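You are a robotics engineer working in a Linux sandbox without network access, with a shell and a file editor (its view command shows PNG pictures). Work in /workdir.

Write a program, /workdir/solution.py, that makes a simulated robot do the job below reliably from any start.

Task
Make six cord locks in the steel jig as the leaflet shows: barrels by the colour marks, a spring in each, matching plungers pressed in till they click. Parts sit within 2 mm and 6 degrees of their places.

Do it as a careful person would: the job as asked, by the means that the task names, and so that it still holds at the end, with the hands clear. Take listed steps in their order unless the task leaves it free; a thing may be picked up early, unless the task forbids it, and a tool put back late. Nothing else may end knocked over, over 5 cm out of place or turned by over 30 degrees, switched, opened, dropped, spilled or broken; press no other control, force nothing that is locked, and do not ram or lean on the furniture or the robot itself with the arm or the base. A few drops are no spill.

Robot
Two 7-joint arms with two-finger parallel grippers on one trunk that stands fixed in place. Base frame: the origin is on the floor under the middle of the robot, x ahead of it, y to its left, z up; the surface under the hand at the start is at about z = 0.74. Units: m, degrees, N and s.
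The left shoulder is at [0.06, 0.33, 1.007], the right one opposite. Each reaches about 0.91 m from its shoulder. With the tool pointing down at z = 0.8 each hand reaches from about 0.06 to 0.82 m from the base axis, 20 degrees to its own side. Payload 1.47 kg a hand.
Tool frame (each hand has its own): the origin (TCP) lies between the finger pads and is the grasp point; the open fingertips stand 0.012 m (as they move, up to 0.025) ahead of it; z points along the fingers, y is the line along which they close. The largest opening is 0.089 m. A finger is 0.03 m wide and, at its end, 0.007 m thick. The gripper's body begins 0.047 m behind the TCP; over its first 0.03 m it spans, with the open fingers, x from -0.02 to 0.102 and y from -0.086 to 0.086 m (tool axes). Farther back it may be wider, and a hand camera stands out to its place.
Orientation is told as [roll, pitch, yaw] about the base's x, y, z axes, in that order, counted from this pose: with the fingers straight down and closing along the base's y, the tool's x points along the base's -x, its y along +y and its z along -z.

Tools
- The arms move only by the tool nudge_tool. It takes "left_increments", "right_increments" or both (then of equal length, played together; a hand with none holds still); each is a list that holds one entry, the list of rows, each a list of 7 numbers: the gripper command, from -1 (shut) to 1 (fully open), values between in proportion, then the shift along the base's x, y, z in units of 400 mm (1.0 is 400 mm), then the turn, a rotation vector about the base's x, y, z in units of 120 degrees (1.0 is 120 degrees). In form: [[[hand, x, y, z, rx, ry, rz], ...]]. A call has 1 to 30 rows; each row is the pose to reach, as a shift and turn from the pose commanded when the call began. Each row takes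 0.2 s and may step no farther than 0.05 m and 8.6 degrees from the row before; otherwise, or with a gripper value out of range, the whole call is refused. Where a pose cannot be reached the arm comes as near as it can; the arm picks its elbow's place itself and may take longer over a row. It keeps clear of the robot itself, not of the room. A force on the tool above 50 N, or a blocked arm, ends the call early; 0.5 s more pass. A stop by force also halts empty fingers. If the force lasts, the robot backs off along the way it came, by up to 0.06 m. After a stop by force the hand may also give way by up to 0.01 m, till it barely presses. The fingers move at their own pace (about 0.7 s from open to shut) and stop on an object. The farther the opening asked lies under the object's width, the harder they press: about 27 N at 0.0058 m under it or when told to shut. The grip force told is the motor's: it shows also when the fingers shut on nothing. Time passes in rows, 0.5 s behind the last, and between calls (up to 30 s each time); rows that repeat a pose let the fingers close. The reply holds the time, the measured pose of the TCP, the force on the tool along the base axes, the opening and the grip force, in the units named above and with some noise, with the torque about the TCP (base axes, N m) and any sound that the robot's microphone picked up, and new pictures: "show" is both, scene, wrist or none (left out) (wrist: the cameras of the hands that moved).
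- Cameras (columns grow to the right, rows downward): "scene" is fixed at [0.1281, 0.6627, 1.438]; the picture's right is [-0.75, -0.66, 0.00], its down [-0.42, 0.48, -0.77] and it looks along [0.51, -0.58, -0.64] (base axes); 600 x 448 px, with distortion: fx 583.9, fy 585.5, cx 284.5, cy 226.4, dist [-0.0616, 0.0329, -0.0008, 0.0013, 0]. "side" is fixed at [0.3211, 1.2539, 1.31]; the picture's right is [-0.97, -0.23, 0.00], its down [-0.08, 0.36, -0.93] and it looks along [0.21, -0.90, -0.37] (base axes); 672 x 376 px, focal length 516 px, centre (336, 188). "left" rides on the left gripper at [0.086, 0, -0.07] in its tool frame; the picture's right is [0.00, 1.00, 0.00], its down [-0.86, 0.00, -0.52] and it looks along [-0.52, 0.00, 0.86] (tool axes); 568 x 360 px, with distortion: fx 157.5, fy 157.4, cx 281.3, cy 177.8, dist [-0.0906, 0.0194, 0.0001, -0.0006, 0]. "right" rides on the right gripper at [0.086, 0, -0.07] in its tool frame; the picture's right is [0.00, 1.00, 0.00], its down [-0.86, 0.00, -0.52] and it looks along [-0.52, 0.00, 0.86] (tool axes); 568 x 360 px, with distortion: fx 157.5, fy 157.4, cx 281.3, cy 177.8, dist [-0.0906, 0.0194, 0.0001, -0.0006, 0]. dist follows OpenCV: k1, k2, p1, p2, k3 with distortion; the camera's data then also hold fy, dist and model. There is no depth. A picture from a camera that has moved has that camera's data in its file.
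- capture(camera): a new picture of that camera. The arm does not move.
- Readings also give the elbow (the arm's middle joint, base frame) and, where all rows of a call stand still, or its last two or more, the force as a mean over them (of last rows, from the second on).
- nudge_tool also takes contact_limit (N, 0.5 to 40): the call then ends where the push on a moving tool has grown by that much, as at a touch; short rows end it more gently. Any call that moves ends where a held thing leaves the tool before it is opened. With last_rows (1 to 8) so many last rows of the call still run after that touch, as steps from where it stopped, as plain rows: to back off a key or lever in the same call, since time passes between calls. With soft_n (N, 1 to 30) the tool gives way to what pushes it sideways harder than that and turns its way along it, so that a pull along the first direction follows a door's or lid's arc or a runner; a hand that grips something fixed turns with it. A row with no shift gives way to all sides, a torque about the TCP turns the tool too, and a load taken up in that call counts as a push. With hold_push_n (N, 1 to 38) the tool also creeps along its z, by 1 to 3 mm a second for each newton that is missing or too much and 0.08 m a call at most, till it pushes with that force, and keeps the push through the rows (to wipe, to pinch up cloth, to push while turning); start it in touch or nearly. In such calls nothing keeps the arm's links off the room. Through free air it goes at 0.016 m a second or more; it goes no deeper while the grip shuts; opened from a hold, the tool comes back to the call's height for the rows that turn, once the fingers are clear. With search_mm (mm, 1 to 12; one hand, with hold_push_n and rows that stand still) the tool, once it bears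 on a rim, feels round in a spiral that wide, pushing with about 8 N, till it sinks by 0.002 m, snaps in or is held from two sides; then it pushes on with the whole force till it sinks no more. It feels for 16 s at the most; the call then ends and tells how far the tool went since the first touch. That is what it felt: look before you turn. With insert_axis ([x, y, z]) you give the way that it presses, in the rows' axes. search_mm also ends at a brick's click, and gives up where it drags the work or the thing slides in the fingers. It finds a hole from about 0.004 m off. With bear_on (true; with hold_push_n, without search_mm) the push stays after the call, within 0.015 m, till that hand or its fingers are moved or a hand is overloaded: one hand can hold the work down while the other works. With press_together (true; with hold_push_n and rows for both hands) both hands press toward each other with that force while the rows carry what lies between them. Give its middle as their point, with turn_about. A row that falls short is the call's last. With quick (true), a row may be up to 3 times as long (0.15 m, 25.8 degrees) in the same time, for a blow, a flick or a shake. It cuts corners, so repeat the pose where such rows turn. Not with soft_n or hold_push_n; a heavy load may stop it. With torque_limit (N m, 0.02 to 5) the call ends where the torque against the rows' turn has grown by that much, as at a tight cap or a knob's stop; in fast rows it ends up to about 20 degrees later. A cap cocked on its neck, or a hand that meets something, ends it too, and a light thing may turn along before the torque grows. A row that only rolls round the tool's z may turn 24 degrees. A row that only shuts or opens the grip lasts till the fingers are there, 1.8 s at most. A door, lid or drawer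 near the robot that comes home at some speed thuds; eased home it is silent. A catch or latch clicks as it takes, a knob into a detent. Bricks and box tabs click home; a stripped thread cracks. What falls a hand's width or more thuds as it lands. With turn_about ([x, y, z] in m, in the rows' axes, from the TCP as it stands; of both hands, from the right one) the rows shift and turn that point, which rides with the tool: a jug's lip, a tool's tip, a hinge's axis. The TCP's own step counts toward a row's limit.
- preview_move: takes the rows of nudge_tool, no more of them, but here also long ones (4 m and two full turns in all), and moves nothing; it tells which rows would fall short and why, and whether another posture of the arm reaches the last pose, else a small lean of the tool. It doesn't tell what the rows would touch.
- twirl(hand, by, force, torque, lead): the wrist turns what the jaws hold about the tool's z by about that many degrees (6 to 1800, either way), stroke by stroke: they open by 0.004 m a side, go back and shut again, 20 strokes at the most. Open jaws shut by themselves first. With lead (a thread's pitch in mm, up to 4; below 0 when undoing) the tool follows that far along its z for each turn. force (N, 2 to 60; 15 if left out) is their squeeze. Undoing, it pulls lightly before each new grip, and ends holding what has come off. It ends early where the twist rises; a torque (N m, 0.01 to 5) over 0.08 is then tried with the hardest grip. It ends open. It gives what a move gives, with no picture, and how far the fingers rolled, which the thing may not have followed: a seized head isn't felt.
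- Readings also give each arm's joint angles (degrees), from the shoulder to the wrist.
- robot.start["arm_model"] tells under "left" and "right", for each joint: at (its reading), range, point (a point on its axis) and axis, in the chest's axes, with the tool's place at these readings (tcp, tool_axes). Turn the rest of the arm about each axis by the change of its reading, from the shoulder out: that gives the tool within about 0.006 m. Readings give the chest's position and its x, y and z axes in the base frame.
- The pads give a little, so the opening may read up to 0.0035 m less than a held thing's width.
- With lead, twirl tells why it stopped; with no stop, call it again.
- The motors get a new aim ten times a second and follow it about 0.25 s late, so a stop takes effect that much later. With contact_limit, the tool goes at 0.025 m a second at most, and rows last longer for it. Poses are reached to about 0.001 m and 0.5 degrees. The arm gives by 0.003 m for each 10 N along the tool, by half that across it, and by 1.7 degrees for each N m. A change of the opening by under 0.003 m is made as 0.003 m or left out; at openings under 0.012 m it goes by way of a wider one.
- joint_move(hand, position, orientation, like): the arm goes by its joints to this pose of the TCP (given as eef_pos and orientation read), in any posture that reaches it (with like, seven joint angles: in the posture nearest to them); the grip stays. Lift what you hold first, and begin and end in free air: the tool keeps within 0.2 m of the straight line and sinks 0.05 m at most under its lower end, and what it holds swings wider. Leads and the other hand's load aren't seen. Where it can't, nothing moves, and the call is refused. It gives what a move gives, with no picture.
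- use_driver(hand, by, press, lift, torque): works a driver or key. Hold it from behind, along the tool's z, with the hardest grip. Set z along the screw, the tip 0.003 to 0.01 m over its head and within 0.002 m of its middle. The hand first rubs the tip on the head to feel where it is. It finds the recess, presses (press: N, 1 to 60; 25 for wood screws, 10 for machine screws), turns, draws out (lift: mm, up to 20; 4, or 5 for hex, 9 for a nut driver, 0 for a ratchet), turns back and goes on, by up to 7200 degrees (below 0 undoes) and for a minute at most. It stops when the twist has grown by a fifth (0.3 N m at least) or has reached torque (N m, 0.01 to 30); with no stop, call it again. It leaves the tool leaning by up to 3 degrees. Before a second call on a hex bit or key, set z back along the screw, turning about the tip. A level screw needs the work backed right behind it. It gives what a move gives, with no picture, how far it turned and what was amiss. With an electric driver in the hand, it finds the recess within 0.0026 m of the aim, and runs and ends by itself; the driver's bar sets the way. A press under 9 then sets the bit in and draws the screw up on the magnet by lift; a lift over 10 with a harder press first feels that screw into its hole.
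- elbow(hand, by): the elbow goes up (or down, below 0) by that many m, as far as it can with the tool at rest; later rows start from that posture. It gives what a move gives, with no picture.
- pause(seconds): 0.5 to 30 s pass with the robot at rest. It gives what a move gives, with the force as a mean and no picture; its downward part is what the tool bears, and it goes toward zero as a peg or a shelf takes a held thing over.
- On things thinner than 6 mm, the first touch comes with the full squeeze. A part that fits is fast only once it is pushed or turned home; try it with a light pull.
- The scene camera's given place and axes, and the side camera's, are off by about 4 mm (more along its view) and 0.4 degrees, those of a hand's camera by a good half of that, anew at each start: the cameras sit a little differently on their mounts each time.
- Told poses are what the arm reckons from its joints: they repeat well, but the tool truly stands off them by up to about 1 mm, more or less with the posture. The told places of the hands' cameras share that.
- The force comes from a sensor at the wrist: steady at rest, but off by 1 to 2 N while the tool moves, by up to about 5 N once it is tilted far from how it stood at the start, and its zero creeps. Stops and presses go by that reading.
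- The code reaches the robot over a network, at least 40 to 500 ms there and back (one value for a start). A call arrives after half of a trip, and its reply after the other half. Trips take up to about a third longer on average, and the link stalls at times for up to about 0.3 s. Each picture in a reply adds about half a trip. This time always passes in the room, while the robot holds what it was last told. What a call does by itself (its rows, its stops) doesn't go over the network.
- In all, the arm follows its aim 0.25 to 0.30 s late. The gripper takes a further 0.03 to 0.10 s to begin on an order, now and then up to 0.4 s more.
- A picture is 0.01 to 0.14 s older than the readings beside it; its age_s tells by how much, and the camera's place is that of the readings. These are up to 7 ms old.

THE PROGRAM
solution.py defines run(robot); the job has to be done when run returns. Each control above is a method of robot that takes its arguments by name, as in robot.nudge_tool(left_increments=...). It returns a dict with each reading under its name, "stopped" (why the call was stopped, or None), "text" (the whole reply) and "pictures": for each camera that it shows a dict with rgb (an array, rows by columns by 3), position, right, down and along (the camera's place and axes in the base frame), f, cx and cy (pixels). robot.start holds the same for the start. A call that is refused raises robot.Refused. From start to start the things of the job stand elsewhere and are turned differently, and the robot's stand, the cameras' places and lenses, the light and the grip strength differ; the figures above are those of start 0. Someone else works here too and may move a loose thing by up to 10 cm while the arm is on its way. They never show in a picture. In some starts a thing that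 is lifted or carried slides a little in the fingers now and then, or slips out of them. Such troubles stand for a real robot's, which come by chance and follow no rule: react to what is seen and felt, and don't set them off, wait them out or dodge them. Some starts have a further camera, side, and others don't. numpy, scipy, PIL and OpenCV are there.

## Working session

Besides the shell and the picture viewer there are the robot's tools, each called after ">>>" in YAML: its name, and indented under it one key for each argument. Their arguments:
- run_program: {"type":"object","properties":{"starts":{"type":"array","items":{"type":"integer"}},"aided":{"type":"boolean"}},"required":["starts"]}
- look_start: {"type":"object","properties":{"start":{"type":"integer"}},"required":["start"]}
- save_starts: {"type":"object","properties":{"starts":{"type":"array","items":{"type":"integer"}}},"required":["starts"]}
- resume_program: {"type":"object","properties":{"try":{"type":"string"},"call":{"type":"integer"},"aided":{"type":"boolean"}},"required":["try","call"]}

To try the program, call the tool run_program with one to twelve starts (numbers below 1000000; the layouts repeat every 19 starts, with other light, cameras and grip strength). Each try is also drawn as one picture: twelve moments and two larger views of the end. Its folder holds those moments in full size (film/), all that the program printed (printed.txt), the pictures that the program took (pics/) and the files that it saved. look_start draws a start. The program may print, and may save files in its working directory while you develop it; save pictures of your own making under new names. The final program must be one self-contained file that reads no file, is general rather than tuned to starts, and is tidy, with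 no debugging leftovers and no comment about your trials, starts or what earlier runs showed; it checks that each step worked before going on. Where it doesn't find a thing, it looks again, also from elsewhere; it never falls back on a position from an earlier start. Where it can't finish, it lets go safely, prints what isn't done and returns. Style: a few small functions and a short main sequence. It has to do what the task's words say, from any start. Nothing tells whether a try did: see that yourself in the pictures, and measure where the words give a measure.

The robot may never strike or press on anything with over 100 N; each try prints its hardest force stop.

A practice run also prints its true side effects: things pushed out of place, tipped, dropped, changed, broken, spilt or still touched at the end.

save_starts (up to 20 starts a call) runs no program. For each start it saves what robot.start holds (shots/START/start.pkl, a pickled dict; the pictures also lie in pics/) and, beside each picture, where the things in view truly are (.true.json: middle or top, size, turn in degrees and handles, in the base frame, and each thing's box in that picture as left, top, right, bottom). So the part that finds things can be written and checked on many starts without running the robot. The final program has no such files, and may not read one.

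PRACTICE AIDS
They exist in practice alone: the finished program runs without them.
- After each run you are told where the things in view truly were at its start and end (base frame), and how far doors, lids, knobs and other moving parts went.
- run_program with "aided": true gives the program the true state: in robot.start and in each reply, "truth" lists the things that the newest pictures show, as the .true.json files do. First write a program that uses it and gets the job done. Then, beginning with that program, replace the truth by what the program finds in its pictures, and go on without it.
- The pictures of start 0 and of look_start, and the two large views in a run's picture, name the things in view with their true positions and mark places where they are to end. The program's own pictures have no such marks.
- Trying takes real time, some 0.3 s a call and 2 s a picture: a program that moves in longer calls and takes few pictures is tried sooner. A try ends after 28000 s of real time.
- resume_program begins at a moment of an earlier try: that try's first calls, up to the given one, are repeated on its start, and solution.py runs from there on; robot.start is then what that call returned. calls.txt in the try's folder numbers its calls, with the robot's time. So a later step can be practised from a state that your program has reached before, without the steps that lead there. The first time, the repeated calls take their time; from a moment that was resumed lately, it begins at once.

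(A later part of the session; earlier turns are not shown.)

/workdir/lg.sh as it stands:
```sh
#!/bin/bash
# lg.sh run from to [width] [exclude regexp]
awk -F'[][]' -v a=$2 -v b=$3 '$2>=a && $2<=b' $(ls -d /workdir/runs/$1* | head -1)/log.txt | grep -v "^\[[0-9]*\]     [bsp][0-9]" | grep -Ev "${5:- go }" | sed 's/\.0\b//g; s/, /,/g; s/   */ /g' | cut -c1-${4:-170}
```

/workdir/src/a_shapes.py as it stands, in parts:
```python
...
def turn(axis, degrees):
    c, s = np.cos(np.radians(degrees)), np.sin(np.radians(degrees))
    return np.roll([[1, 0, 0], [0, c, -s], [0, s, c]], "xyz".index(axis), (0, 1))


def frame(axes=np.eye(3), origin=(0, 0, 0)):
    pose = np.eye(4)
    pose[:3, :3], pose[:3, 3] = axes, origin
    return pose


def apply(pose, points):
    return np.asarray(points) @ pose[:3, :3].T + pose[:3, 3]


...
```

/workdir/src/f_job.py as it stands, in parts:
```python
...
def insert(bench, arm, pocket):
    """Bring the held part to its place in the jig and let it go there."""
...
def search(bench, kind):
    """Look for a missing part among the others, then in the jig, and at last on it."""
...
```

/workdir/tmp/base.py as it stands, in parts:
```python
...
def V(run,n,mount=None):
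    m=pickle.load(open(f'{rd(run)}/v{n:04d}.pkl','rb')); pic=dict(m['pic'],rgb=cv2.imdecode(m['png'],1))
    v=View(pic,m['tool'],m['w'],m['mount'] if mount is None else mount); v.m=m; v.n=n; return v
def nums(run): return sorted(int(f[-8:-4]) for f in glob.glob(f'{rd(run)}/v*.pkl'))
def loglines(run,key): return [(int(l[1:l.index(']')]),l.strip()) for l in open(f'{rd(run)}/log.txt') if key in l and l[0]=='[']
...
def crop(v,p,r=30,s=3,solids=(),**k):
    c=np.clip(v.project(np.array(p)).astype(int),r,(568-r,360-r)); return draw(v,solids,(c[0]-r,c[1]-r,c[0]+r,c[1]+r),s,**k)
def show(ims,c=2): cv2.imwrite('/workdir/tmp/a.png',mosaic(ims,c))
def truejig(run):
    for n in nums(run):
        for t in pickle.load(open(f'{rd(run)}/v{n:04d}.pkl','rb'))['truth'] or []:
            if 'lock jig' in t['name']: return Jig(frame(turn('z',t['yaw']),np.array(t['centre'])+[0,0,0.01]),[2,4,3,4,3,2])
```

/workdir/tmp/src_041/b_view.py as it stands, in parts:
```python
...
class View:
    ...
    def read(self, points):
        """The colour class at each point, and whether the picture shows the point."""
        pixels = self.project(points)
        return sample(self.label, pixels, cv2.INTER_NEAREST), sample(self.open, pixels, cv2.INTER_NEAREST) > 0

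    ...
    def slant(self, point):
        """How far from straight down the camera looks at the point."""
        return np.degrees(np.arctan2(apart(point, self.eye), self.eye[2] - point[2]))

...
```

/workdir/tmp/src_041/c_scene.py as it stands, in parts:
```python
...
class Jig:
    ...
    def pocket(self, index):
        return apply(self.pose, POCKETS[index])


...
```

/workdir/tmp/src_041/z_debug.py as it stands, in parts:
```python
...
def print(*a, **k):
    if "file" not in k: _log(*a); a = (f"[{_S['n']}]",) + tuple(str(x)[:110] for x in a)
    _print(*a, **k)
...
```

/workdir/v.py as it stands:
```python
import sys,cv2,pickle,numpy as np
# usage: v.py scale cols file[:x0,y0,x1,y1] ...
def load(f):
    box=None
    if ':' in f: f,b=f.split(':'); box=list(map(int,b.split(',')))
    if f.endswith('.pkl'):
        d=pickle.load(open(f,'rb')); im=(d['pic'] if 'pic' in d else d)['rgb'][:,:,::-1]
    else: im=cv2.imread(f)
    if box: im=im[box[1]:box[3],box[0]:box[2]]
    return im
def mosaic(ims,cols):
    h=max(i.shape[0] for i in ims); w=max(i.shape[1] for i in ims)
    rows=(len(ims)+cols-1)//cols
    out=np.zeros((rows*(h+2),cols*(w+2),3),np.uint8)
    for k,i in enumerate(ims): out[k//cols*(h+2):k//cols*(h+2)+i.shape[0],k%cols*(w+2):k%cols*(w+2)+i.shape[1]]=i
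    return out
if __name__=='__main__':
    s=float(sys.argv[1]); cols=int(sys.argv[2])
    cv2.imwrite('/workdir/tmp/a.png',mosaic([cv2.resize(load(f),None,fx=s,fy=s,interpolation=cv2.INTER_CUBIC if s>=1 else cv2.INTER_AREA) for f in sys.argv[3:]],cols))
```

>>> run_program:
  starts: [0,1,2,3,4,5,6,7,8,9,10,11]
  aided: true

```text
start 0: the program ran to its end; ended at 981 s after 533 calls; force stops 0; side effects: none; picture: runs/042_start0/film.png
truly, at the start (base frame, m): steel lock jig middle [0.699, 0.16, 0.75], turned 102.0 degrees; red flat barrel middle [0.619, 0.361, 0.755], turned -143.0 degrees; large lock spring middle [0.525, 0.015, 0.749], turned -101.0 degrees; blue flat barrel middle [0.703, 0.478, 0.755], turned -97.0 degrees; large lock spring middle [0.622, -0.064, 0.756], turned -41.0 degrees; yellow flat barrel middle [0.593, 0.429, 0.755], turned -163.0 degrees; large lock spring middle [0.534, -0.153, 0.749], turned -164.0 degrees; blue flat barrel middle [0.689, 0.335, 0.755], turned -23.0 degrees; large lock spring middle [0.621, -0.126, 0.756], turned 59.0 degrees; yellow flat barrel middle [0.684, 0.431, 0.755], turned -71.0 degrees; large lock spring middle [0.626, -0.236, 0.749], turned -40.0 degrees; red flat barrel middle [0.573, 0.275, 0.755], turned 110.0 degrees; large lock spring middle [0.538, -0.115, 0.749], turned -96.0 degrees; red flat plunger middle [0.721, -0.111, 0.761], turned -91.0 degrees; blue flat plunger middle [0.676, -0.053, 0.761], turned -91.0 degrees; yellow flat plunger middle [0.882, -0.132, 0.748], turned -152.0 degrees
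truly, at the end (base frame, m): steel lock jig middle [0.699, 0.16, 0.75], turned 102.0 degrees; red flat barrel middle [0.671, 0.267, 0.765], turned -82.0 degrees; large lock spring middle [0.382, 0.018, 0.749], turned -70.0 degrees; blue flat barrel middle [0.689, 0.18, 0.765], turned 104.0 degrees; large lock spring middle [0.481, 0.079, 0.745], turned -179.0 degrees; yellow flat barrel middle [0.68, 0.223, 0.765], turned 104.0 degrees; large lock spring middle [0.534, -0.153, 0.749], turned -164.0 degrees; blue flat barrel middle [0.706, 0.094, 0.765], turned -75.0 degrees; large lock spring middle [0.621, -0.126, 0.756], turned 59.0 degrees; yellow flat barrel middle [0.698, 0.138, 0.765], turned -78.0 degrees; large lock spring middle [0.626, -0.236, 0.749], turned -40.0 degrees; red flat barrel middle [0.716, 0.052, 0.765], turned 102.0 degrees; large lock spring middle [0.538, -0.115, 0.749], turned -96.0 degrees; red flat plunger middle [0.721, -0.111, 0.761], turned -91.0 degrees; blue flat plunger middle [0.676, -0.053, 0.761], turned -91.0 degrees; blue flat plunger middle [0.675, -0.169, 0.761], turned -91.0 degrees
[161] Trouble: PLACED
[217] Trouble: no spring is in sight that a hand can take
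[283] Trouble: no spring is in sight that a hand can take
[340] Trouble: no spring is in sight that a hand can take
[382] Trouble: no spring is in sight that a hand can take
[424] Trouble: no spring is in sight that a hand can take
[490] Trouble: no spring is in sight that a hand can take
[533] Trouble: no spring is in sight that a hand can take
[533] [1, 1, 1, 1, 1, 1]
[533] calls 533 real s 1468 moves 808 pics 184

start 1: the program ran to its end; ended at 1335 s after 709 calls; force stops 0; side effects: none; picture: runs/042_start1/film.png
truly, at the start (base frame, m): steel lock jig middle [0.626, 0.221, 0.75], turned 36.0 degrees; red flat barrel middle [0.618, 0.455, 0.755], turned -110.0 degrees; large lock spring middle [0.574, 0.032, 0.756], turned -91.0 degrees; blue flat barrel middle [0.573, 0.455, 0.755], turned 150.0 degrees; large lock spring middle [0.574, 0.001, 0.756], turned -41.0 degrees; yellow flat barrel middle [0.396, 0.381, 0.755], turned -86.0 degrees; large lock spring middle [0.573, -0.03, 0.756], turned 9.0 degrees; blue flat barrel middle [0.687, 0.442, 0.755], turned -75.0 degrees; large lock spring middle [0.43, -0.082, 0.749], turned 97.0 degrees; yellow flat barrel middle [0.806, 0.455, 0.755], turned 173.0 degrees; large lock spring middle [0.573, -0.092, 0.756], turned 109.0 degrees; red flat barrel middle [0.577, 0.393, 0.755], turned 71.0 degrees; large lock spring middle [0.505, -0.191, 0.749], turned 143.0 degrees; red flat plunger middle [0.673, -0.047, 0.761], turned -91.0 degrees; blue flat plunger middle [0.628, 0.012, 0.761], turned -91.0 degrees; yellow flat plunger middle [0.798, -0.182, 0.748], turned -9.0 degrees
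truly, at the end (base frame, m): steel lock jig middle [0.626, 0.221, 0.75], turned 36.0 degrees; red flat barrel middle [0.712, 0.291, 0.765], turned -145.0 degrees; large lock spring middle [0.763, 0.302, 0.745], turned -54.0 degrees; blue flat barrel middle [0.568, 0.187, 0.765], turned 36.0 degrees; large lock spring middle [0.442, 0.019, 0.749], turned 1.0 degrees; yellow flat barrel middle [0.605, 0.214, 0.765], turned -144.0 degrees; large lock spring middle [0.573, -0.03, 0.756], turned 9.0 degrees; blue flat barrel middle [0.64, 0.239, 0.765], turned -141.0 degrees; large lock spring middle [0.43, -0.082, 0.749], turned 97.0 degrees; yellow flat barrel middle [0.676, 0.265, 0.765], turned -141.0 degrees; large lock spring middle [0.572, -0.092, 0.756], turned 109.0 degrees; red flat barrel middle [0.534, 0.162, 0.765], turned 35.0 degrees; large lock spring middle [0.505, -0.191, 0.749], turned 143.0 degrees; red flat plunger middle [0.673, -0.047, 0.761], turned -91.0 degrees; blue flat plunger middle [0.628, 0.012, 0.761], turned -91.0 degrees; yellow flat plunger middle [0.798, -0.182, 0.748], turned -9.0 degrees
[59] Trouble: the move was stopped: stopped in row 8 (left hand): the held thing left the tool; the commanded pose is now th
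[154] Trouble: the hand fell short of its aim
[207] Trouble: the move was stopped: stopped in row 7 (left hand): the held thing left the tool; the commanded pose is now th
[262] Trouble: the fingers met something on the way down to the barrel
[362] Trouble: PLACED
[402] Trouble: no spring is in sight that a hand can take
[468] Trouble: no spring is in sight that a hand can take
[522] Trouble: no spring is in sight that a hand can take
[562] Trouble: no spring is in sight that a hand can take
[602] Trouble: no spring is in sight that a hand can take
[668] Trouble: no spring is in sight that a hand can take
[709] Trouble: no spring is in sight that a hand can take
[709] [1, 1, 1, 2, 1, 1]
[709] calls 709 real s 1871 moves 1080 pics 202

start 2: the program ran to its end; ended at 957 s after 533 calls; force stops 0; side effects: none; picture: runs/042_start2/film.png
truly, at the start (base frame, m): steel lock jig middle [0.606, 0.165, 0.75], turned 151.0 degrees; red flat barrel middle [0.623, 0.347, 0.755], turned -141.0 degrees; blue flat barrel middle [0.567, 0.376, 0.755], turned -91.0 degrees; large lock spring middle [0.473, 0.008, 0.749], turned -175.0 degrees; yellow flat barrel middle [0.503, 0.399, 0.755], turned 119.0 degrees; large lock spring middle [0.463, -0.127, 0.749], turned 93.0 degrees; blue flat barrel middle [0.683, 0.305, 0.755], turned -24.0 degrees; large lock spring middle [0.37, -0.079, 0.749], turned -72.0 degrees; yellow flat barrel middle [0.708, 0.465, 0.755], turned 129.0 degrees; large lock spring middle [0.401, -0.14, 0.749], turned -7.0 degrees; red flat barrel middle [0.572, 0.318, 0.755], turned -97.0 degrees; large lock spring middle [0.385, -0.252, 0.749], turned 36.0 degrees; red flat plunger middle [0.668, -0.155, 0.761],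 turned -90.0 degrees; blue flat plunger middle [0.622, -0.097, 0.761], turned -90.0 degrees; yellow flat plunger middle [0.727, -0.311, 0.748], turned 180.0 degrees; blue flat plunger middle [0.622, -0.213, 0.761], turned -90.0 degrees
truly, at the end (base frame, m): steel lock jig middle [0.606, 0.165, 0.75], turned 151.0 degrees; red flat barrel middle [0.507, 0.213, 0.765], turned 149.0 degrees; large lock spring middle [0.361, 0.079, 0.749], turned -158.0 degrees; blue flat barrel middle [0.584, 0.17, 0.765], turned -27.0 degrees; large lock spring middle [0.437, 0.019, 0.745], turned 45.0 degrees; yellow flat barrel middle [0.623, 0.15, 0.765], turned 151.0 degrees; large lock spring middle [0.463, -0.127, 0.749], turned 93.0 degrees; blue flat barrel middle [0.661, 0.128, 0.765], turned -26.0 degrees; large lock spring middle [0.37, -0.079, 0.749], turned -72.0 degrees; yellow flat barrel middle [0.545, 0.192, 0.765], turned 154.0 degrees; large lock spring middle [0.401, -0.14, 0.749], turned -7.0 degrees; red flat barrel middle [0.7, 0.107, 0.765], turned -29.0 degrees; large lock spring middle [0.385, -0.252, 0.749], turned 36.0 degrees; red flat plunger middle [0.668, -0.155, 0.761], turned -90.0 degrees; blue flat plunger middle [0.622, -0.097, 0.761], turned -90.0 degrees; yellow flat plunger middle [0.727, -0.311, 0.748], turned 180.0 degrees
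[160] Trouble: PLACED
[202] Trouble: no spring is in sight that a hand can take
[269] Trouble: no spring is in sight that a hand can take
[325] Trouble: no spring is in sight that a hand can take
[367] Trouble: no spring is in sight that a hand can take
[409] Trouble: no spring is in sight that a hand can take
[476] Trouble: no spring is in sight that a hand can take
[533] Trouble: no spring is in sight that a hand can take
[533] [1, 1, 1, 1, 1, 1]
[533] calls 533 real s 1387 moves 834 pics 176

start 3: the program ran to its end; ended at 1392 s after 743 calls; force stops 0; side effects: none; picture: runs/042_start3/film.png
truly, at the start (base frame, m): steel lock jig middle [0.561, 0.261, 0.75], turned -5.0 degrees; red flat barrel middle [0.562, 0.386, 0.755], turned -84.0 degrees; large lock spring middle [0.601, 0.148, 0.749], turned -58.0 degrees; blue flat barrel middle [0.613, 0.537, 0.755], turned 25.0 degrees; large lock spring middle [0.489, 0.071, 0.749], turned 70.0 degrees; yellow flat barrel middle [0.498, 0.38, 0.755], turned 67.0 degrees; large lock spring middle [0.348, -0.021, 0.749], turned -156.0 degrees; blue flat barrel middle [0.624, 0.346, 0.755], turned -23.0 degrees; large lock spring middle [0.391, 0.04, 0.749], turned 41.0 degrees; yellow flat barrel middle [0.623, 0.39, 0.755], turned -129.0 degrees; large lock spring middle [0.553, -0.197, 0.756], turned 111.0 degrees; red flat barrel middle [0.578, 0.334, 0.755], turned 10.0 degrees; large lock spring middle [0.357, -0.144, 0.749], turned -34.0 degrees; red flat plunger middle [0.652, -0.149, 0.761], turned -89.0 degrees; blue flat plunger middle [0.606, -0.092, 0.761], turned -89.0 degrees; yellow flat plunger middle [0.653, -0.207, 0.761], turned -89.0 degrees
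truly, at the end (base frame, m): steel lock jig middle [0.561, 0.261, 0.75], turned -5.0 degrees; red flat barrel middle [0.671, 0.258, 0.765], turned 174.0 degrees; large lock spring middle [0.452, 0.277, 0.761], turned -125.0 degrees; blue flat barrel middle [0.583, 0.265, 0.765], turned -3.0 degrees; large lock spring middle [0.495, 0.273, 0.761], turned 106.0 degrees; yellow flat barrel middle [0.54, 0.269, 0.765], turned -5.0 degrees; large lock spring middle [0.348, -0.021, 0.749], turned -156.0 degrees; blue flat barrel middle [0.495, 0.273, 0.765], turned -4.0 degrees; large lock spring middle [0.391, 0.04, 0.749], turned 41.0 degrees; yellow flat barrel middle [0.627, 0.262, 0.765], turned 177.0 degrees; large lock spring middle [0.553, -0.197, 0.756], turned 111.0 degrees; red flat barrel middle [0.452, 0.276, 0.765], turned -5.0 degrees; large lock spring middle [0.357, -0.144, 0.749], turned -34.0 degrees; red flat plunger middle [0.652, -0.149, 0.761], turned -89.0 degrees; blue flat plunger middle [0.606, -0.092, 0.761], turned -89.0 degrees; yellow flat plunger middle [0.653, -0.207, 0.761], turned -89.0 degrees
[162] Trouble: PLACED
[204] Trouble: no spring is in sight that a hand can take
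[272] Trouble: no spring is in sight that a hand can take
[312] Trouble: the fingers shut to 0.0 mm on the spring
[384] Trouble: no spring is in sight that a hand can take
[424] Trouble: no spring is in sight that a hand can take
[491] Trouble: no spring is in sight that a hand can take
[532] Trouble: no spring is in sight that a hand can take
[572] Trouble: no spring is in sight that a hand can take
[612] Trouble: no spring is in sight that a hand can take
[679] Trouble: no spring is in sight that a hand can take
[743] [2, 2, 1, 1, 1, 1]
[743] calls 743 real s 1893 moves 1122 pics 223

start 4: the program ran to its end; ended at 1169 s after 600 calls; force stops 0; side effects: none; picture: runs/042_start4/film.png
truly, at the start (base frame, m): steel lock jig middle [0.641, 0.059, 0.75], turned -19.0 degrees; red flat barrel middle [0.441, 0.272, 0.755], turned 161.0 degrees; large lock spring middle [0.428, -0.013, 0.749], turned 12.0 degrees; blue flat barrel middle [0.682, 0.463, 0.755], turned -102.0 degrees; large lock spring middle [0.506, -0.094, 0.749], turned 143.0 degrees; yellow flat barrel middle [0.682, 0.397, 0.755], turned 143.0 degrees; large lock spring middle [0.517, -0.13, 0.749], turned -56.0 degrees; blue flat barrel middle [0.608, 0.22, 0.755], turned 122.0 degrees; large lock spring middle [0.618, -0.17, 0.756], turned 60.0 degrees; yellow flat barrel middle [0.735, 0.437, 0.755], turned 22.0 degrees; large lock spring middle [0.658, -0.287, 0.749], turned 163.0 degrees; red flat barrel middle [0.742, 0.334, 0.755], turned -164.0 degrees; large lock spring middle [0.519, -0.241, 0.749], turned -100.0 degrees; red flat plunger middle [0.787, -0.169, 0.748], turned 89.0 degrees; blue flat plunger middle [0.672, -0.097, 0.761], turned -90.0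 degrees; yellow flat plunger middle [0.875, -0.277, 0.748], turned -129.0 degrees
truly, at the end (base frame, m): steel lock jig middle [0.641, 0.059, 0.75], turned -19.0 degrees; red flat barrel middle [0.538, 0.101, 0.765], turned 163.0 degrees; large lock spring middle [0.421, 0.019, 0.749], turned -177.0 degrees; blue flat barrel middle [0.663, 0.058, 0.765], turned 161.0 degrees; yellow flat barrel middle [0.622, 0.072, 0.765], turned 161.0 degrees; large lock spring middle [0.517, -0.13, 0.749], turned -56.0 degrees; blue flat barrel middle [0.58, 0.086, 0.765], turned 161.0 degrees; large lock spring middle [0.618, -0.17, 0.756], turned 60.0 degrees; yellow flat barrel middle [0.705, 0.044, 0.765], turned -19.0 degrees; large lock spring middle [0.658, -0.287, 0.749], turned 163.0 degrees; red flat barrel middle [0.747, 0.029, 0.765], turned 163.0 degrees; large lock spring middle [0.519, -0.241, 0.749], turned -100.0 degrees; red flat plunger middle [0.787, -0.169, 0.748], turned 89.0 degrees; blue flat plunger middle [0.672, -0.097, 0.761], turned -90.0 degrees; yellow flat plunger middle [0.875, -0.277, 0.748], turned -129.0 degrees; blue flat plunger middle [0.568, -0.303, 0.748], turned 127.0 degrees
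[163] Trouble: PLACED
[241] Trouble: no spring is in sight that a hand can take
[281] Trouble: no spring is in sight that a hand can take
[344] Trouble: no spring is in sight that a hand can take
[416] Trouble: no spring is in sight that a hand can take
[456] Trouble: no spring is in sight that a hand can take
[496] Trouble: no spring is in sight that a hand can take
[559] Trouble: no spring is in sight that a hand can take
[600] Trouble: no spring is in sight that a hand can take
[600] [2, 1, 1, 1, 1, 1]
[600] calls 600 real s 1647 moves 965 pics 202

start 5: the program ran to its end; ended at 1407 s after 747 calls; force stops 0; side effects: none; picture: runs/042_start5/film.png
truly, at the start (base frame, m): steel lock jig middle [0.568, 0.143, 0.75], turned 174.0 degrees; red flat barrel middle [0.393, 0.188, 0.755], turned 124.0 degrees; large lock spring middle [0.39, 0.05, 0.749], turned 86.0 degrees; blue flat barrel middle [0.616, 0.387, 0.755], turned 143.0 degrees; large lock spring middle [0.518, -0.058, 0.756], turned -40.0 degrees; yellow flat barrel middle [0.43, 0.273, 0.755], turned 112.0 degrees; large lock spring middle [0.518, -0.089, 0.756], turned 10.0 degrees; blue flat barrel middle [0.659, 0.325, 0.755], turned -5.0 degrees; large lock spring middle [0.518, -0.12, 0.756], turned 60.0 degrees; yellow flat barrel middle [0.485, 0.482, 0.755], turned -126.0 degrees; large lock spring middle [0.378, -0.201, 0.749], turned 122.0 degrees; red flat barrel middle [0.667, 0.236, 0.755], turned -112.0 degrees; large lock spring middle [0.324, -0.119, 0.749], turned -118.0 degrees; red flat plunger middle [0.665, -0.23, 0.748], turned 132.0 degrees; blue flat plunger middle [0.572, -0.047, 0.761], turned -90.0 degrees; yellow flat plunger middle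 [0.723, -0.135, 0.748], turned -69.0 degrees
truly, at the end (base frame, m): steel lock jig middle [0.568, 0.143, 0.75], turned 174.0 degrees; red flat barrel middle [0.458, 0.148, 0.765], turned 174.0 degrees; large lock spring middle [0.677, 0.126, 0.761], turned -31.0 degrees; blue flat barrel middle [0.546, 0.139, 0.765], turned -5.0 degrees; large lock spring middle [0.402, -0.059, 0.749], turned 1.0 degrees; yellow flat barrel middle [0.59, 0.135, 0.765], turned 175.0 degrees; large lock spring middle [0.518, -0.089, 0.756], turned 10.0 degrees; blue flat barrel middle [0.633, 0.13, 0.765], turned -4.0 degrees; large lock spring middle [0.518, -0.12, 0.756], turned 60.0 degrees; yellow flat barrel middle [0.502, 0.144, 0.765], turned 178.0 degrees; large lock spring middle [0.378, -0.201, 0.749], turned 122.0 degrees; red flat barrel middle [0.677, 0.126, 0.765], turned 173.0 degrees; large lock spring middle [0.324, -0.119, 0.749], turned -118.0 degrees; red flat plunger middle [0.665, -0.23, 0.748], turned 132.0 degrees; blue flat plunger middle [0.572, -0.047, 0.761], turned -90.0 degrees; yellow flat plunger middle [0.723, -0.135, 0.748], turned -69.0 degrees
[160] Trouble: PLACED
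[245] Trouble: no spring is in sight that a hand can take
[313] Trouble: no spring is in sight that a hand can take
[403] Trouble: the barrel leans in pocket 6
[451] Trouble: no spring is in sight that a hand can take
[518] Trouble: no spring is in sight that a hand can take
[559] Trouble: no spring is in sight that a hand can take
[599] Trouble: no spring is in sight that a hand can take
[639] Trouble: no spring is in sight that a hand can take
[706] Trouble: no spring is in sight that a hand can take
[747] Trouble: no spring is in sight that a hand can take
[747] [2, 1, 1, 1, 1, 1]
[747] calls 747 real s 1925 moves 1203 pics 222

start 6: the program ran to its end; ended at 1000 s after 563 calls; force stops 0; side effects: none; picture: runs/042_start6/film.png
truly, at the start (base frame, m): steel lock jig middle [0.605, 0.12, 0.75], turned -90.0 degrees; red flat barrel middle [0.533, 0.154, 0.755], turned 174.0 degrees; large lock spring middle [0.481, 0.002, 0.749], turned -121.0 degrees; blue flat barrel middle [0.6, 0.368, 0.755], turned -69.0 degrees; large lock spring middle [0.443, 0.009, 0.749], turned -4.0 degrees; yellow flat barrel middle [0.386, 0.338, 0.755], turned 137.0 degrees; large lock spring middle [0.568, -0.139, 0.756], turned 10.0 degrees; blue flat barrel middle [0.762, 0.335, 0.755], turned -38.0 degrees; large lock spring middle [0.407, -0.114, 0.749], turned 81.0 degrees; yellow flat barrel middle [0.653, 0.423, 0.755], turned -140.0 degrees; large lock spring middle [0.578, -0.28, 0.749], turned -104.0 degrees; red flat barrel middle [0.537, 0.333, 0.755], turned -171.0 degrees; large lock spring middle [0.501, -0.306, 0.749], turned 40.0 degrees; red flat plunger middle [0.668, -0.155, 0.761], turned -90.0 degrees; blue flat plunger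 middle [0.622, -0.097, 0.761], turned -90.0 degrees; yellow flat plunger middle [0.788, -0.295, 0.748], turned -121.0 degrees
truly, at the end (base frame, m): steel lock jig middle [0.605, 0.12, 0.75], turned -90.0 degrees; red flat barrel middle [0.611, 0.23, 0.765], turned -90.0 degrees; large lock spring middle [0.601, 0.083, 0.769], turned 78.0 degrees; blue flat barrel middle [0.611, 0.186, 0.765], turned -88.0 degrees; yellow flat barrel middle [0.611, 0.054, 0.765], turned 93.0 degrees; large lock spring middle [0.568, -0.139, 0.756], turned 10.0 degrees; blue flat barrel middle [0.611, 0.098, 0.765], turned -86.0 degrees; large lock spring middle [0.407, -0.114, 0.749], turned 81.0 degrees; yellow flat barrel middle [0.611, 0.142, 0.765], turned 90.0 degrees; large lock spring middle [0.578, -0.28, 0.749], turned -104.0 degrees; red flat barrel middle [0.611, 0.01, 0.765], turned 89.0 degrees; large lock spring middle [0.501, -0.306, 0.749], turned 40.0 degrees; red flat plunger middle [0.668, -0.155, 0.761], turned -90.0 degrees; blue flat plunger middle [0.622, -0.097, 0.761], turned -90.0 degrees; yellow flat plunger middle [0.788, -0.295, 0.748], turned -121.0 degrees; blue flat plunger middle [0.622, -0.213, 0.761], turned -90.0 degrees
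[160] Trouble: PLACED
[233] Trouble: no spring is in sight that a hand can take
[273] Trouble: no spring is in sight that a hand can take
[337] Trouble: no spring is in sight that a hand can take
[378] Trouble: no spring is in sight that a hand can take
[418] Trouble: no spring is in sight that a hand can take
[458] Trouble: no spring is in sight that a hand can take
[522] Trouble: no spring is in sight that a hand can take
[563] Trouble: no spring is in sight that a hand can take
[563] [2, 1, 1, 1, 1, 1]
[563] calls 563 real s 1479 moves 837 pics 190

start 7: the program ran to its end; ended at 2158 s after 1058 calls; force stops 0; side effects: none; picture: runs/042_start7/film.png
truly, at the start (base frame, m): steel lock jig middle [0.679, 0.085, 0.75], turned -46.0 degrees; red flat barrel middle [0.605, 0.288, 0.755], turned -50.0 degrees; large lock spring middle [0.431, 0.027, 0.749], turned -56.0 degrees; blue flat barrel middle [0.789, 0.37, 0.755], turned -147.0 degrees; large lock spring middle [0.443, -0.034, 0.749], turned -3.0 degrees; yellow flat barrel middle [0.583, 0.42, 0.755], turned -9.0 degrees; large lock spring middle [0.538, -0.157, 0.749], turned 99.0 degrees; blue flat barrel middle [0.611, 0.238, 0.755], turned -67.0 degrees; large lock spring middle [0.549, -0.111, 0.749], turned 149.0 degrees; yellow flat barrel middle [0.668, 0.349, 0.755], turned 2.0 degrees; large lock spring middle [0.458, -0.2, 0.749], turned -111.0 degrees; red flat barrel middle [0.533, 0.25, 0.755], turned -77.0 degrees; large lock spring middle [0.51, -0.158, 0.749], turned -110.0 degrees; red flat plunger middle [0.718, -0.155, 0.761], turned -90.0 degrees; blue flat plunger middle [0.672, -0.097, 0.761], turned -90.0 degrees; yellow flat plunger middle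 [0.718, -0.213, 0.761], turned -90.0 degrees
truly, at the end (base frame, m): steel lock jig middle [0.679, 0.085, 0.75], turned -46.0 degrees; red flat barrel middle [0.608, 0.169, 0.765], turned -46.0 degrees; large lock spring middle [0.431, 0.027, 0.749], turned -56.0 degrees; blue flat barrel middle [0.52, 0.059, 0.755], turned -180.0 degrees; large lock spring middle [0.443, -0.034, 0.749], turned -3.0 degrees; yellow flat barrel middle [0.729, 0.042, 0.765], turned -46.0 degrees; large lock spring middle [0.538, -0.157, 0.749], turned 99.0 degrees; blue flat barrel middle [0.638, 0.137, 0.765], turned -46.0 degrees; large lock spring middle [0.549, -0.111, 0.749], turned 149.0 degrees; yellow flat barrel middle [0.669, 0.105, 0.765], turned -47.0 degrees; large lock spring middle [0.458, -0.2, 0.749], turned -111.0 degrees; red flat barrel middle [0.696, 0.071, 0.766], turned -47.0 degrees; large lock spring middle [0.51, -0.158, 0.749], turned -110.0 degrees; red flat plunger middle [0.718, -0.155, 0.761], turned -90.0 degrees; blue flat plunger middle [0.672, -0.097, 0.761], turned -90.0 degrees; yellow flat plunger middle [0.718, -0.213, 0.761], turned -90.0 degrees
[74] Trouble: the move was stopped: stopped in row 11 (left hand): the held thing left the tool; the commanded pose is now t
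[131] Trouble: the move was stopped: stopped in row 10 (left hand): the held thing left the tool; the commanded pose is now t
[204] Trouble: the move was stopped: stopped in row 9 (left hand): the held thing left the tool; the commanded pose is now th
[325] Trouble: no barrel gets any nearer to the jig
[446] Trouble: no barrel gets any nearer to the jig
[567] Trouble: no barrel gets any nearer to the jig
[688] Trouble: no barrel gets any nearer to the jig
[809] Trouble: no barrel gets any nearer to the jig
[932] Trouble: no barrel gets any nearer to the jig
[1058] Trouble: no barrel gets any nearer to the jig
[1058] [1, 1, 1, 0, 1, 0]
[1058] calls 1058 real s 2522 moves 1767 pics 269

start 8: the program ran to its end; ended at 1601 s after 689 calls; force stops 0; side effects: none; picture: runs/042_start8/film.png
truly, at the start (base frame, m): steel lock jig middle [0.555, 0.17, 0.75], turned -90.0 degrees; red flat barrel middle [0.485, 0.298, 0.755], turned -110.0 degrees; large lock spring middle [0.436, 0.068, 0.749], turned 94.0 degrees; blue flat barrel middle [0.658, 0.433, 0.755], turned 174.0 degrees; large lock spring middle [0.518, -0.058, 0.756], turned -40.0 degrees; yellow flat barrel middle [0.589, 0.54, 0.755], turned 177.0 degrees; large lock spring middle [0.469, -0.073, 0.749], turned -40.0 degrees; blue flat barrel middle [0.778, 0.343, 0.755], turned -138.0 degrees; large lock spring middle [0.518, -0.12, 0.756], turned 60.0 degrees; yellow flat barrel middle [0.686, 0.487, 0.755], turned 77.0 degrees; large lock spring middle [0.401, -0.059, 0.749], turned -140.0 degrees; red flat barrel middle [0.635, 0.336, 0.755], turned 180.0 degrees; large lock spring middle [0.462, -0.107, 0.749], turned -76.0 degrees; red flat plunger middle [0.665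, -0.053, 0.748], turned 26.0 degrees; blue flat plunger middle [0.572, -0.047, 0.761], turned -90.0 degrees; yellow flat plunger middle [0.733, -0.2, 0.748], turned -48.0 degrees
truly, at the end (base frame, m): steel lock jig middle [0.555, 0.17, 0.75], turned -90.0 degrees; red flat barrel middle [0.561, 0.281, 0.765], turned -91.0 degrees; large lock spring middle [0.561, 0.28, 0.761], turned -131.0 degrees; blue flat barrel middle [0.561, 0.236, 0.765], turned 94.0 degrees; large lock spring middle [0.361, 0.022, 0.749], turned 90.0 degrees; yellow flat barrel middle [0.561, 0.104, 0.765], turned 94.0 degrees; large lock spring middle [0.469, -0.073, 0.749], turned -40.0 degrees; blue flat barrel middle [0.561, 0.148, 0.765], turned 94.0 degrees; large lock spring middle [0.518, -0.12, 0.756], turned 60.0 degrees; yellow flat barrel middle [0.561, 0.192, 0.765], turned -90.0 degrees; large lock spring middle [0.401, -0.059, 0.749], turned -140.0 degrees; red flat barrel middle [0.561, 0.06, 0.765], turned 87.0 degrees; large lock spring middle [0.462, -0.107, 0.749], turned -76.0 degrees; red flat plunger middle [0.665, -0.053, 0.748], turned 26.0 degrees; blue flat plunger middle [0.572, -0.047, 0.761], turned -90.0 degrees; yellow flat plunger middle [0.733, -0.2, 0.748], turned -48.0 degrees
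[161] Trouble: PLACED
[203] Trouble: no spring is in sight that a hand can take
[269] Trouble: no spring is in sight that a hand can take
[359] Trouble: no spring is in sight that a hand can take
[399] Trouble: no spring is in sight that a hand can take
[463] Trouble: no spring is in sight that a hand can take
[504] Trouble: no spring is in sight that a hand can take
[544] Trouble: no spring is in sight that a hand can take
[584] Trouble: no spring is in sight that a hand can take
[648] Trouble: no spring is in sight that a hand can take
[689] Trouble: no spring is in sight that a hand can take
[689] [2, 1, 1, 1, 1, 1]
[689] calls 689 real s 1961 moves 1191 pics 263

start 9: the program ran to its end; ended at 1141 s after 533 calls; force stops 0; side effects: none; picture: runs/042_start9/film.png
truly, at the start (base frame, m): steel lock jig middle [0.694, 0.153, 0.75], turned -110.0 degrees; red flat barrel middle [0.561, 0.334, 0.755], turned -54.0 degrees; large lock spring middle [0.513, 0.041, 0.749], turned 0.0 degrees; blue flat barrel middle [0.676, 0.488, 0.755], turned -32.0 degrees; large lock spring middle [0.576, 0.008, 0.749], turned -166.0 degrees; yellow flat barrel middle [0.531, 0.395, 0.755], turned 9.0 degrees; large lock spring middle [0.543, -0.07, 0.749], turned 10.0 degrees; blue flat barrel middle [0.671, 0.443, 0.755], turned -114.0 degrees; large lock spring middle [0.647, -0.134, 0.756], turned 66.0 degrees; yellow flat barrel middle [0.784, 0.385, 0.755], turned 161.0 degrees; large lock spring middle [0.514, -0.15, 0.749], turned -105.0 degrees; red flat barrel middle [0.632, 0.337, 0.755], turned 20.0 degrees; large lock spring middle [0.586, -0.166, 0.749], turned 139.0 degrees; red flat plunger middle [0.744, -0.107, 0.761],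 turned -84.0 degrees; blue flat plunger middle [0.692, -0.055, 0.761], turned -84.0 degrees; yellow flat plunger middle [0.751, -0.165, 0.761], turned -84.0 degrees
truly, at the end (base frame, m): steel lock jig middle [0.694, 0.153, 0.75], turned -110.0 degrees; red flat barrel middle [0.662, 0.048, 0.765], turned -112.0 degrees; large lock spring middle [0.479, 0.08, 0.745], turned 179.0 degrees; blue flat barrel middle [0.692, 0.131, 0.765], turned 73.0 degrees; large lock spring middle [0.441, -0.019, 0.745], turned -135.0 degrees; yellow flat barrel middle [0.677, 0.09, 0.765], turned -107.0 degrees; large lock spring middle [0.543, -0.07, 0.749], turned 10.0 degrees; blue flat barrel middle [0.722, 0.213, 0.765], turned -107.0 degrees; large lock spring middle [0.647, -0.134, 0.756], turned 66.0 degrees; yellow flat barrel middle [0.707, 0.171, 0.765], turned -110.0 degrees; large lock spring middle [0.514, -0.15, 0.749], turned -105.0 degrees; red flat barrel middle [0.738, 0.255, 0.765], turned 70.0 degrees; large lock spring middle [0.586, -0.166, 0.749], turned 139.0 degrees; red flat plunger middle [0.744, -0.107, 0.761], turned -84.0 degrees; blue flat plunger middle [0.692, -0.055, 0.761], turned -84.0 degrees; yellow flat plunger middle [0.751, -0.165, 0.761], turned -84.0 degrees
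[162] Trouble: PLACED
[218] Trouble: no spring is in sight that a hand can take
[284] Trouble: no spring is in sight that a hand can take
[340] Trouble: no spring is in sight that a hand can take
[382] Trouble: no spring is in sight that a hand can take
[424] Trouble: no spring is in sight that a hand can take
[490] Trouble: no spring is in sight that a hand can take
[533] Trouble: no spring is in sight that a hand can take
[533] [1, 1, 1, 1, 1, 1]
[533] calls 533 real s 1609 moves 938 pics 208

start 10: the program ran to its end; ended at 1147 s after 640 calls; force stops 0; side effects: none; picture: runs/042_start10/film.png
truly, at the start (base frame, m): steel lock jig middle [0.665, 0.196, 0.75], turned -6.0 degrees; red flat barrel middle [0.506, 0.284, 0.755], turned 179.0 degrees; large lock spring middle [0.668, 0.125, 0.749], turned 135.0 degrees; blue flat barrel middle [0.661, 0.542, 0.755], turned 75.0 degrees; large lock spring middle [0.509, 0.117, 0.749], turned 55.0 degrees; yellow flat barrel middle [0.625, 0.417, 0.755], turned 178.0 degrees; large lock spring middle [0.618, -0.04, 0.756], turned 10.0 degrees; blue flat barrel middle [0.802, 0.384, 0.755], turned -62.0 degrees; large lock spring middle [0.618, -0.071, 0.756], turned 60.0 degrees; yellow flat barrel middle [0.705, 0.352, 0.755], turned -76.0 degrees; large lock spring middle [0.469, -0.016, 0.749], turned 170.0 degrees; red flat barrel middle [0.535, 0.33, 0.755], turned 36.0 degrees; large lock spring middle [0.543, -0.12, 0.749], turned 55.0 degrees; red flat plunger middle [0.852, 0.039, 0.748], turned -123.0 degrees; blue flat plunger middle [0.662, 0.091, 0.748], turned -5.0 degrees; yellow flat plunger middle [0.799, -0.125, 0.748], turned -114.0 degrees
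truly, at the end (base frame, m): steel lock jig middle [0.665, 0.196, 0.75], turned -6.0 degrees; red flat barrel middle [0.556, 0.214, 0.765], turned 174.0 degrees; large lock spring middle [0.668, 0.125, 0.749], turned 135.0 degrees; blue flat barrel middle [0.687, 0.2, 0.765], turned -4.0 degrees; large lock spring middle [0.464, 0.079, 0.745], turned -90.0 degrees; yellow flat barrel middle [0.732, 0.195, 0.765], turned 174.0 degrees; large lock spring middle [0.618, -0.039, 0.756], turned 10.0 degrees; blue flat barrel middle [0.6, 0.209, 0.765], turned -3.0 degrees; large lock spring middle [0.382, 0.018, 0.749], turned 130.0 degrees; yellow flat barrel middle [0.644, 0.205, 0.765], turned 174.0 degrees; large lock spring middle [0.469, -0.016, 0.749], turned 170.0 degrees; red flat barrel middle [0.775, 0.19, 0.765], turned -9.0 degrees; large lock spring middle [0.543, -0.12, 0.749], turned 55.0 degrees; red flat plunger middle [0.852, 0.039, 0.748], turned -123.0 degrees; blue flat plunger middle [0.662, 0.091, 0.748], turned -5.0 degrees; yellow flat plunger middle [0.799, -0.125, 0.748], turned -114.0 degrees
[101] Trouble: the barrel stops 21.2 mm short of its seat
[188] Trouble: the hand fell short of its aim
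[273] Trouble: PLACED
[329] Trouble: no spring is in sight that a hand can take
[393] Trouble: no spring is in sight that a hand can take
[436] Trouble: no spring is in sight that a hand can take
[478] Trouble: no spring is in sight that a hand can take
[520] Trouble: no spring is in sight that a hand can take
[584] Trouble: no spring is in sight that a hand can take
[640] Trouble: no spring is in sight that a hand can take
[640] [1, 1, 1, 1, 1, 1]
[640] calls 640 real s 1742 moves 1037 pics 189

start 11: the program ran to its end; ended at 1374 s after 715 calls; force stops 0; side effects: none; picture: runs/042_start11/film.png
truly, at the start (base frame, m): steel lock jig middle [0.551, 0.088, 0.75], turned 173.0 degrees; red flat barrel middle [0.53, 0.271, 0.755], turned 109.0 degrees; large lock spring middle [0.467, -0.006, 0.749], turned -111.0 degrees; blue flat barrel middle [0.487, 0.326, 0.755], turned 168.0 degrees; large lock spring middle [0.353, 0.022, 0.749], turned 69.0 degrees; yellow flat barrel middle [0.556, 0.442, 0.755], turned -101.0 degrees; large lock spring middle [0.565, -0.144, 0.756], turned 25.0 degrees; blue flat barrel middle [0.699, 0.302, 0.755], turned 23.0 degrees; large lock spring middle [0.395, -0.071, 0.749], turned 28.0 degrees; yellow flat barrel middle [0.674, 0.43, 0.755], turned 118.0 degrees; large lock spring middle [0.401, -0.128, 0.749], turned 155.0 degrees; red flat barrel middle [0.447, 0.269, 0.755], turned 45.0 degrees; large lock spring middle [0.484, -0.242, 0.749], turned 176.0 degrees; red flat plunger middle [0.666, -0.134, 0.761], turned -75.0 degrees; blue flat plunger middle [0.606, -0.089, 0.761], turned -75.0 degrees; yellow flat plunger middle [0.681, -0.19, 0.761], turned -75.0 degrees
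truly, at the end (base frame, m): steel lock jig middle [0.551, 0.088, 0.75], turned 173.0 degrees; red flat barrel middle [0.66, 0.068, 0.765], turned 173.0 degrees; large lock spring middle [0.659, 0.068, 0.761], turned 159.0 degrees; blue flat barrel middle [0.615, 0.074, 0.765], turned 173.0 degrees; large lock spring middle [0.51, 0.083, 0.765], turned 178.0 degrees; yellow flat barrel middle [0.572, 0.08, 0.765], turned 172.0 degrees; large lock spring middle [0.565, -0.144, 0.756], turned 25.0 degrees; blue flat barrel middle [0.529, 0.085, 0.765], turned -9.0 degrees; large lock spring middle [0.395, -0.071, 0.749], turned 28.0 degrees; yellow flat barrel middle [0.47, 0.093, 0.769], turned 86.0 degrees; large lock spring middle [0.401, -0.128, 0.749], turned 155.0 degrees; red flat barrel middle [0.441, 0.097, 0.765], turned -6.0 degrees; large lock spring middle [0.484, -0.242, 0.749], turned 176.0 degrees; red flat plunger middle [0.666, -0.134, 0.761], turned -75.0 degrees; blue flat plunger middle [0.606, -0.089, 0.761], turned -75.0 degrees; yellow flat plunger middle [0.681, -0.19, 0.761], turned -75.0 degrees
[128] Trouble: the move was stopped: stopped in row 12 (left hand): the held thing left the tool; the commanded pose is now t
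[170] Trouble: the move was stopped: stopped in row 7 (left hand): the held thing left the tool; the commanded pose is now th
[225] Trouble: the move was stopped: stopped in row 1 (left hand): the held thing left the tool; the commanded pose is now th
[305] Trouble: the spring isn't where it seemed to be
[359] Trouble: PLACED
[435] Trouble: no spring is in sight that a hand can take
[475] Trouble: no spring is in sight that a hand can take
[540] Trouble: no spring is in sight that a hand can take
[579] Trouble: the barrel leans in pocket 5
[609] Trouble: no hand can straighten the lock in pocket 5
[647] Trouble: the barrel leans in pocket 5
[677] Trouble: no hand can straighten the lock in pocket 5
[715] Trouble: the barrel leans in pocket 5
[715] [2, 1, 1, 1, 1, 1]
[715] calls 715 real s 1956 moves 1144 pics 241
```

```bash
cd /workdir; ./lg.sh 042_start7 195 330 200 | grep -E "Trouble|survey|inspect|MISSED|CHOOSE|^\[[0-9]*\] [a-z][0-9]|seen.*barrel" | cut -c1-170 | head -40; cat > tmp/q.py <<'E'
from base import *
run='042_start7'; ims=[]
J=truejig(run); p=J.pocket(3)
n=loglines(run,'survey jig')[3][0]
vs=[V(run,k) for k in [k for k in nums(run) if k<=n][-12:]]
for v in vs:
    for t in v.m['truth'] or []:
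        if 'red flat barrel' in t['name']: print(n,v.n,t['centre'],t['tilt'],t['yaw'])
vs=sorted((v for v in vs if v.read(np.array([p]))[1][0]),key=lambda v:v.slant(p))[:3]
ims+=[crop(v,p,60,3) for v in vs]
show(ims,3)
E
cd tmp; python3 q.py | awk '{$2="";print}' | sort -u | head -30
```

```text
[198] seen barrel4@[460.9,120.3,748.9] up=[-0.71,-0.7,-0] yaw=135 q=0.89 TRUE blue barrel d=[0.1,0.7,0.1] yaw=-45 tilt=90
[204] Trouble: the move was stopped: stopped in row 9 (left hand): the held thing left the tool; the commanded pose is now the measured one
[234] survey jig [679.2,83.6,760] -46.3 [2,4,3,4,3,2] board 1 progress [1,1,1,0,1,0] {'barrel': 1,'spring': 7,'plunger': 7} mounts [[1.3,1.9,0],[-0.2,1,0.9]]
[234] MISSED red barrel[696,71,766]t55 PHANTOM plunger3[672.9,-155.6]q0.89 PHANTOM plunger2[718.4,-98.6]q0.87 PHANTOM plunger4[654.8,-312.5]q0.87 PHANTOM plunger2[697.9,7
[234] CHOOSE barrel4@[405.7,105.7,754.7] up=[-0,0,1] yaw=80 q=0.86 left [405.7,105.7,777.2,-100,0] cost 0.5 pocket None
[239] seen barrel4@[405.7,106.7,754.8] up=[0,-0,1] yaw=76 q=0.90 TRUE blue barrel d=[-0.7,-0.7,0.2] yaw=-104 tilt=0
[247] CHOOSE barrel4@[520.8,59.4,754.9] up=[-0,0,1] yaw=135 q=0.90 left [520.8,59.4,777.4,-45,0] cost 0.1 pocket None
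[252] seen barrel4@[520.3,59.5,754.9] up=[0,-0,1] yaw=135 q=0.88 TRUE blue barrel d=[0.7,-0.5,0.1] yaw=-45 tilt=0
[260] CHOOSE barrel4@[520,59.9,754.8] up=[-0,0,1] yaw=135 q=0.88 left [520,59.9,777.3,-45,0] cost 0.1 pocket None
[265] seen barrel4@[519.5,60,754.9] up=[0,-0,1] yaw=136 q=0.86 TRUE blue barrel d=[0.5,0,0.1] yaw=-45 tilt=0
[273] CHOOSE barrel4@[520.3,59.9,755.2] up=[-0,0,1] yaw=135 q=0.86 left [520.3,59.9,777.7,-45,0] cost 0.1 pocket None
[278] seen barrel4@[520,59.3,754.9] up=[0,-0,1] yaw=136 q=0.89 TRUE blue barrel d=[1,-0.3,0.1] yaw=-45 tilt=0
[286] CHOOSE barrel4@[519.7,59.5,755] up=[-0,-0,1] yaw=135 q=0.89 left [519.7,59.5,777.5,-45,0] cost 0.1 pocket None
[291] seen barrel4@[519.5,59.3,754.9] up=[0,-0,1] yaw=136 q=0.87 TRUE blue barrel d=[0.5,-0.3,0.1] yaw=-45 tilt=0
[299] CHOOSE barrel4@[519.7,59.9,754.9] up=[0,0,1] yaw=135 q=0.87 left [519.7,59.9,777.4,-45,0] cost 0.1 pocket None
[304] seen barrel4@[519.7,59.7,754.9] up=[0,-0,1] yaw=136 q=0.86 TRUE blue barrel d=[0.3,0.3,0.1] yaw=-45 tilt=0
[312] CHOOSE barrel4@[520.4,59.7,754.8] up=[0,0,1] yaw=135 q=0.86 left [520.4,59.7,777.3,-45,0] cost 0.1 pocket None
[317] seen barrel4@[520.6,58.9,754.8] up=[0,-0,1] yaw=135 q=0.89 TRUE blue barrel d=[0.4,0.1,0.2] yaw=-45 tilt=0
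[325] Trouble: no barrel gets any nearer to the jig
234  [0.608, 0.169, 0.765] 0 -46.0
234  [0.696, 0.071, 0.766] 55 -47.0
```

View /workdir/tmp/a.png

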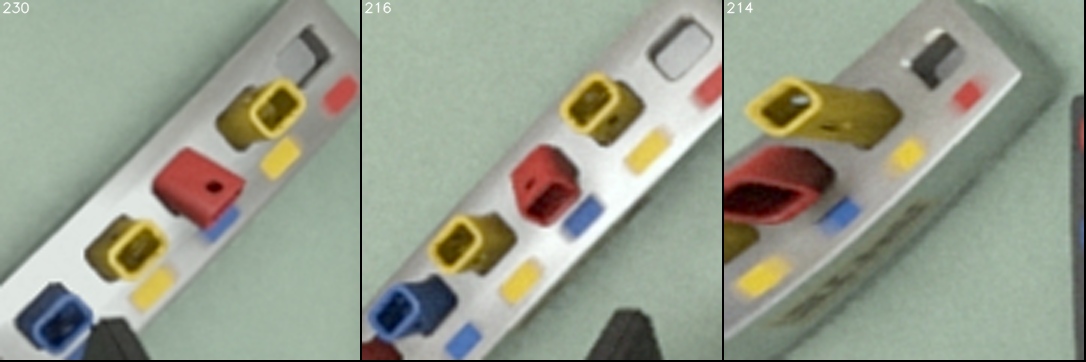

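```bash
cd /workdir; cat > tmp/slips.py <<'E'
import glob,re,sys,numpy as np
sys.path.insert(0,'tmp')
from base import *
seen=set(); n=0; near=0
for f in sorted(glob.glob('runs/0[1-4]*/log.txt')):
    jig=None; L=open(f).read().split('\n')
    for i,l in enumerate(L):
        m=re.search(r'survey jig (\[.*?\]) (\S+) ',l)
        if m: jig=frame(turn('z',float(m[2])),np.array(eval(m[1]))/1000)
        if 'CHOOSE' in l: ch=l
        if 'GO FAILED' in l and 'held thing left' in L[i-1]:
            a=np.array(eval(re.search(r' at (\[.*?\])',l)[1]))
            q=(apply(np.linalg.inv(jig),a[:3]/1000)*1000).round(); n+=1
            if abs(q[0])<170 and abs(q[1])<65:
                near+=1; print(f[5:16],l[:6],ch.split()[2][:7],re.search(r'row \d+',L[i-1])[0],q[:2],[x for x in L if 'cord locks' in x][:1])
print(n,near)
E
python3 tmp/slips.py; ./lg.sh 042_start7 120 170 200 | grep -E "FAILED|MISSED|CHOOSE"| cut -c1-200; ./lg.sh 042_start10 90 135 200 | grep -vE "seen|f=12"| cut -c1-160
```

```text
038_start43 [282]  spring7 row 11 [58. 38.] ['[657] 0 of 6 cord locks are made.']
039_start63 [42]   barrel2 row 7 [-110.    7.] []
039_start68 [150]  barrel3 row 12 [121. -42.] []
042_start11 [128]  barrel3 row 12 [113. -58.] []
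042_start11 [170]  barrel3 row 7 [66.  6.] []
042_start7/ [74]   barrel2 row 11 [36.  6.] []
44 6
[121] CHOOSE barrel4@[789.8,370.2,754.9] up=[-0,0,1] yaw=40 q=0.88 left [793.1,372.9,779.6,40,10] cost 2.1 pocket None
[131] GO FAILED left ([793.3,371.5,809.6,35,10],[12.3,62.7,-28.7,54.1,22.9,59.6,24.6]) -> [[793.3,371.5,856,35,10],[383.4,96.6,856,-45,10],[383.4,96.6,810,-45,10]] at [562.8,217.5,855.3,-10,11] [0,10.
[161] MISSED red barrel[696,71,766]t55 PHANTOM plunger4[654.7,-312.8]q0.87 PHANTOM plunger3[672.7,-157]q0.86 PHANTOM plunger2[718.5,-99.2]q0.86 PHANTOM plunger2[698.2,70.6]q0.79 PHANTOM spring7[741.8,
[161] CHOOSE barrel3@[583.8,419.9,754.8] up=[-0,0,1] yaw=170 q=0.88 left [588,419.2,779.5,-10,10] cost 1.9 pocket 4
[92] lower f=4 short=0 [624.2,417.7,777.3,-2,0] F [0,0,0.2] w 27.1
[96] in hand TRUE yell barrel d=[0.5,0.3,0.2] yaw=174 tilt=1 w 17.9
[96] inspect 4 -> 0 
[98] lower f=4 short=24.2 [731.6,195.2,808.8,-6,0] F [0.4,0.7,0.2] stop w 17.3
[99] lower f=4 short=24.2 [731.6,195.2,808.8,-6,0] F [0.3,0.7,0.5] stop w 17.3
[100] reply: ['the left tool went since the first touch: [-0.0032,0.004,0.0032]','stopped in row 3 (left hand): the held thing left the tool; the commanded pose
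[100] feel short=24.4 [729.6,199,812,-6,0]
[101] reply: ['the left tool went since the first touch: [-0.0028,0.0085,-0.004]']
[101] feel short=21.2 [727.7,208.5,808.8,-6,0]
[101] Trouble: the barrel stops 21.2 mm short of its seat
[105] straighten l J [-22,-23,-2,141,-1,62,-23]
[119] straighten r J [-22,-23,-1,141,-1,62,-23]
[131] survey jig [665.4,195.5,760] -6.1 [2,4,3,4,3,2] board 1 progress [1,0,1,0,0,1] {'barrel': 3,'spring': 7,'plunger': 6} mounts [[-0.3,2,0.6],[1.6,0.9,2.2]]
[131] PHANTOM plunger4[672.5,-114.3]q0.87 PHANTOM plunger3[672.3,-56.6]q0.86 PHANTOM plunger2[749.2,105.1]q0.86 PHANTOM spring7[650,172]q0.50
[131] NEAR [([10,-70,-11],0),([-147,-95,-11],0)]
[131] CHOOSE barrel4@[801.8,384.7,754.8] up=[-0,-0,1] yaw=121 q=0.90 left [802.6,383.4,780.9,-59,20] cost 3.8 pocket 1
```

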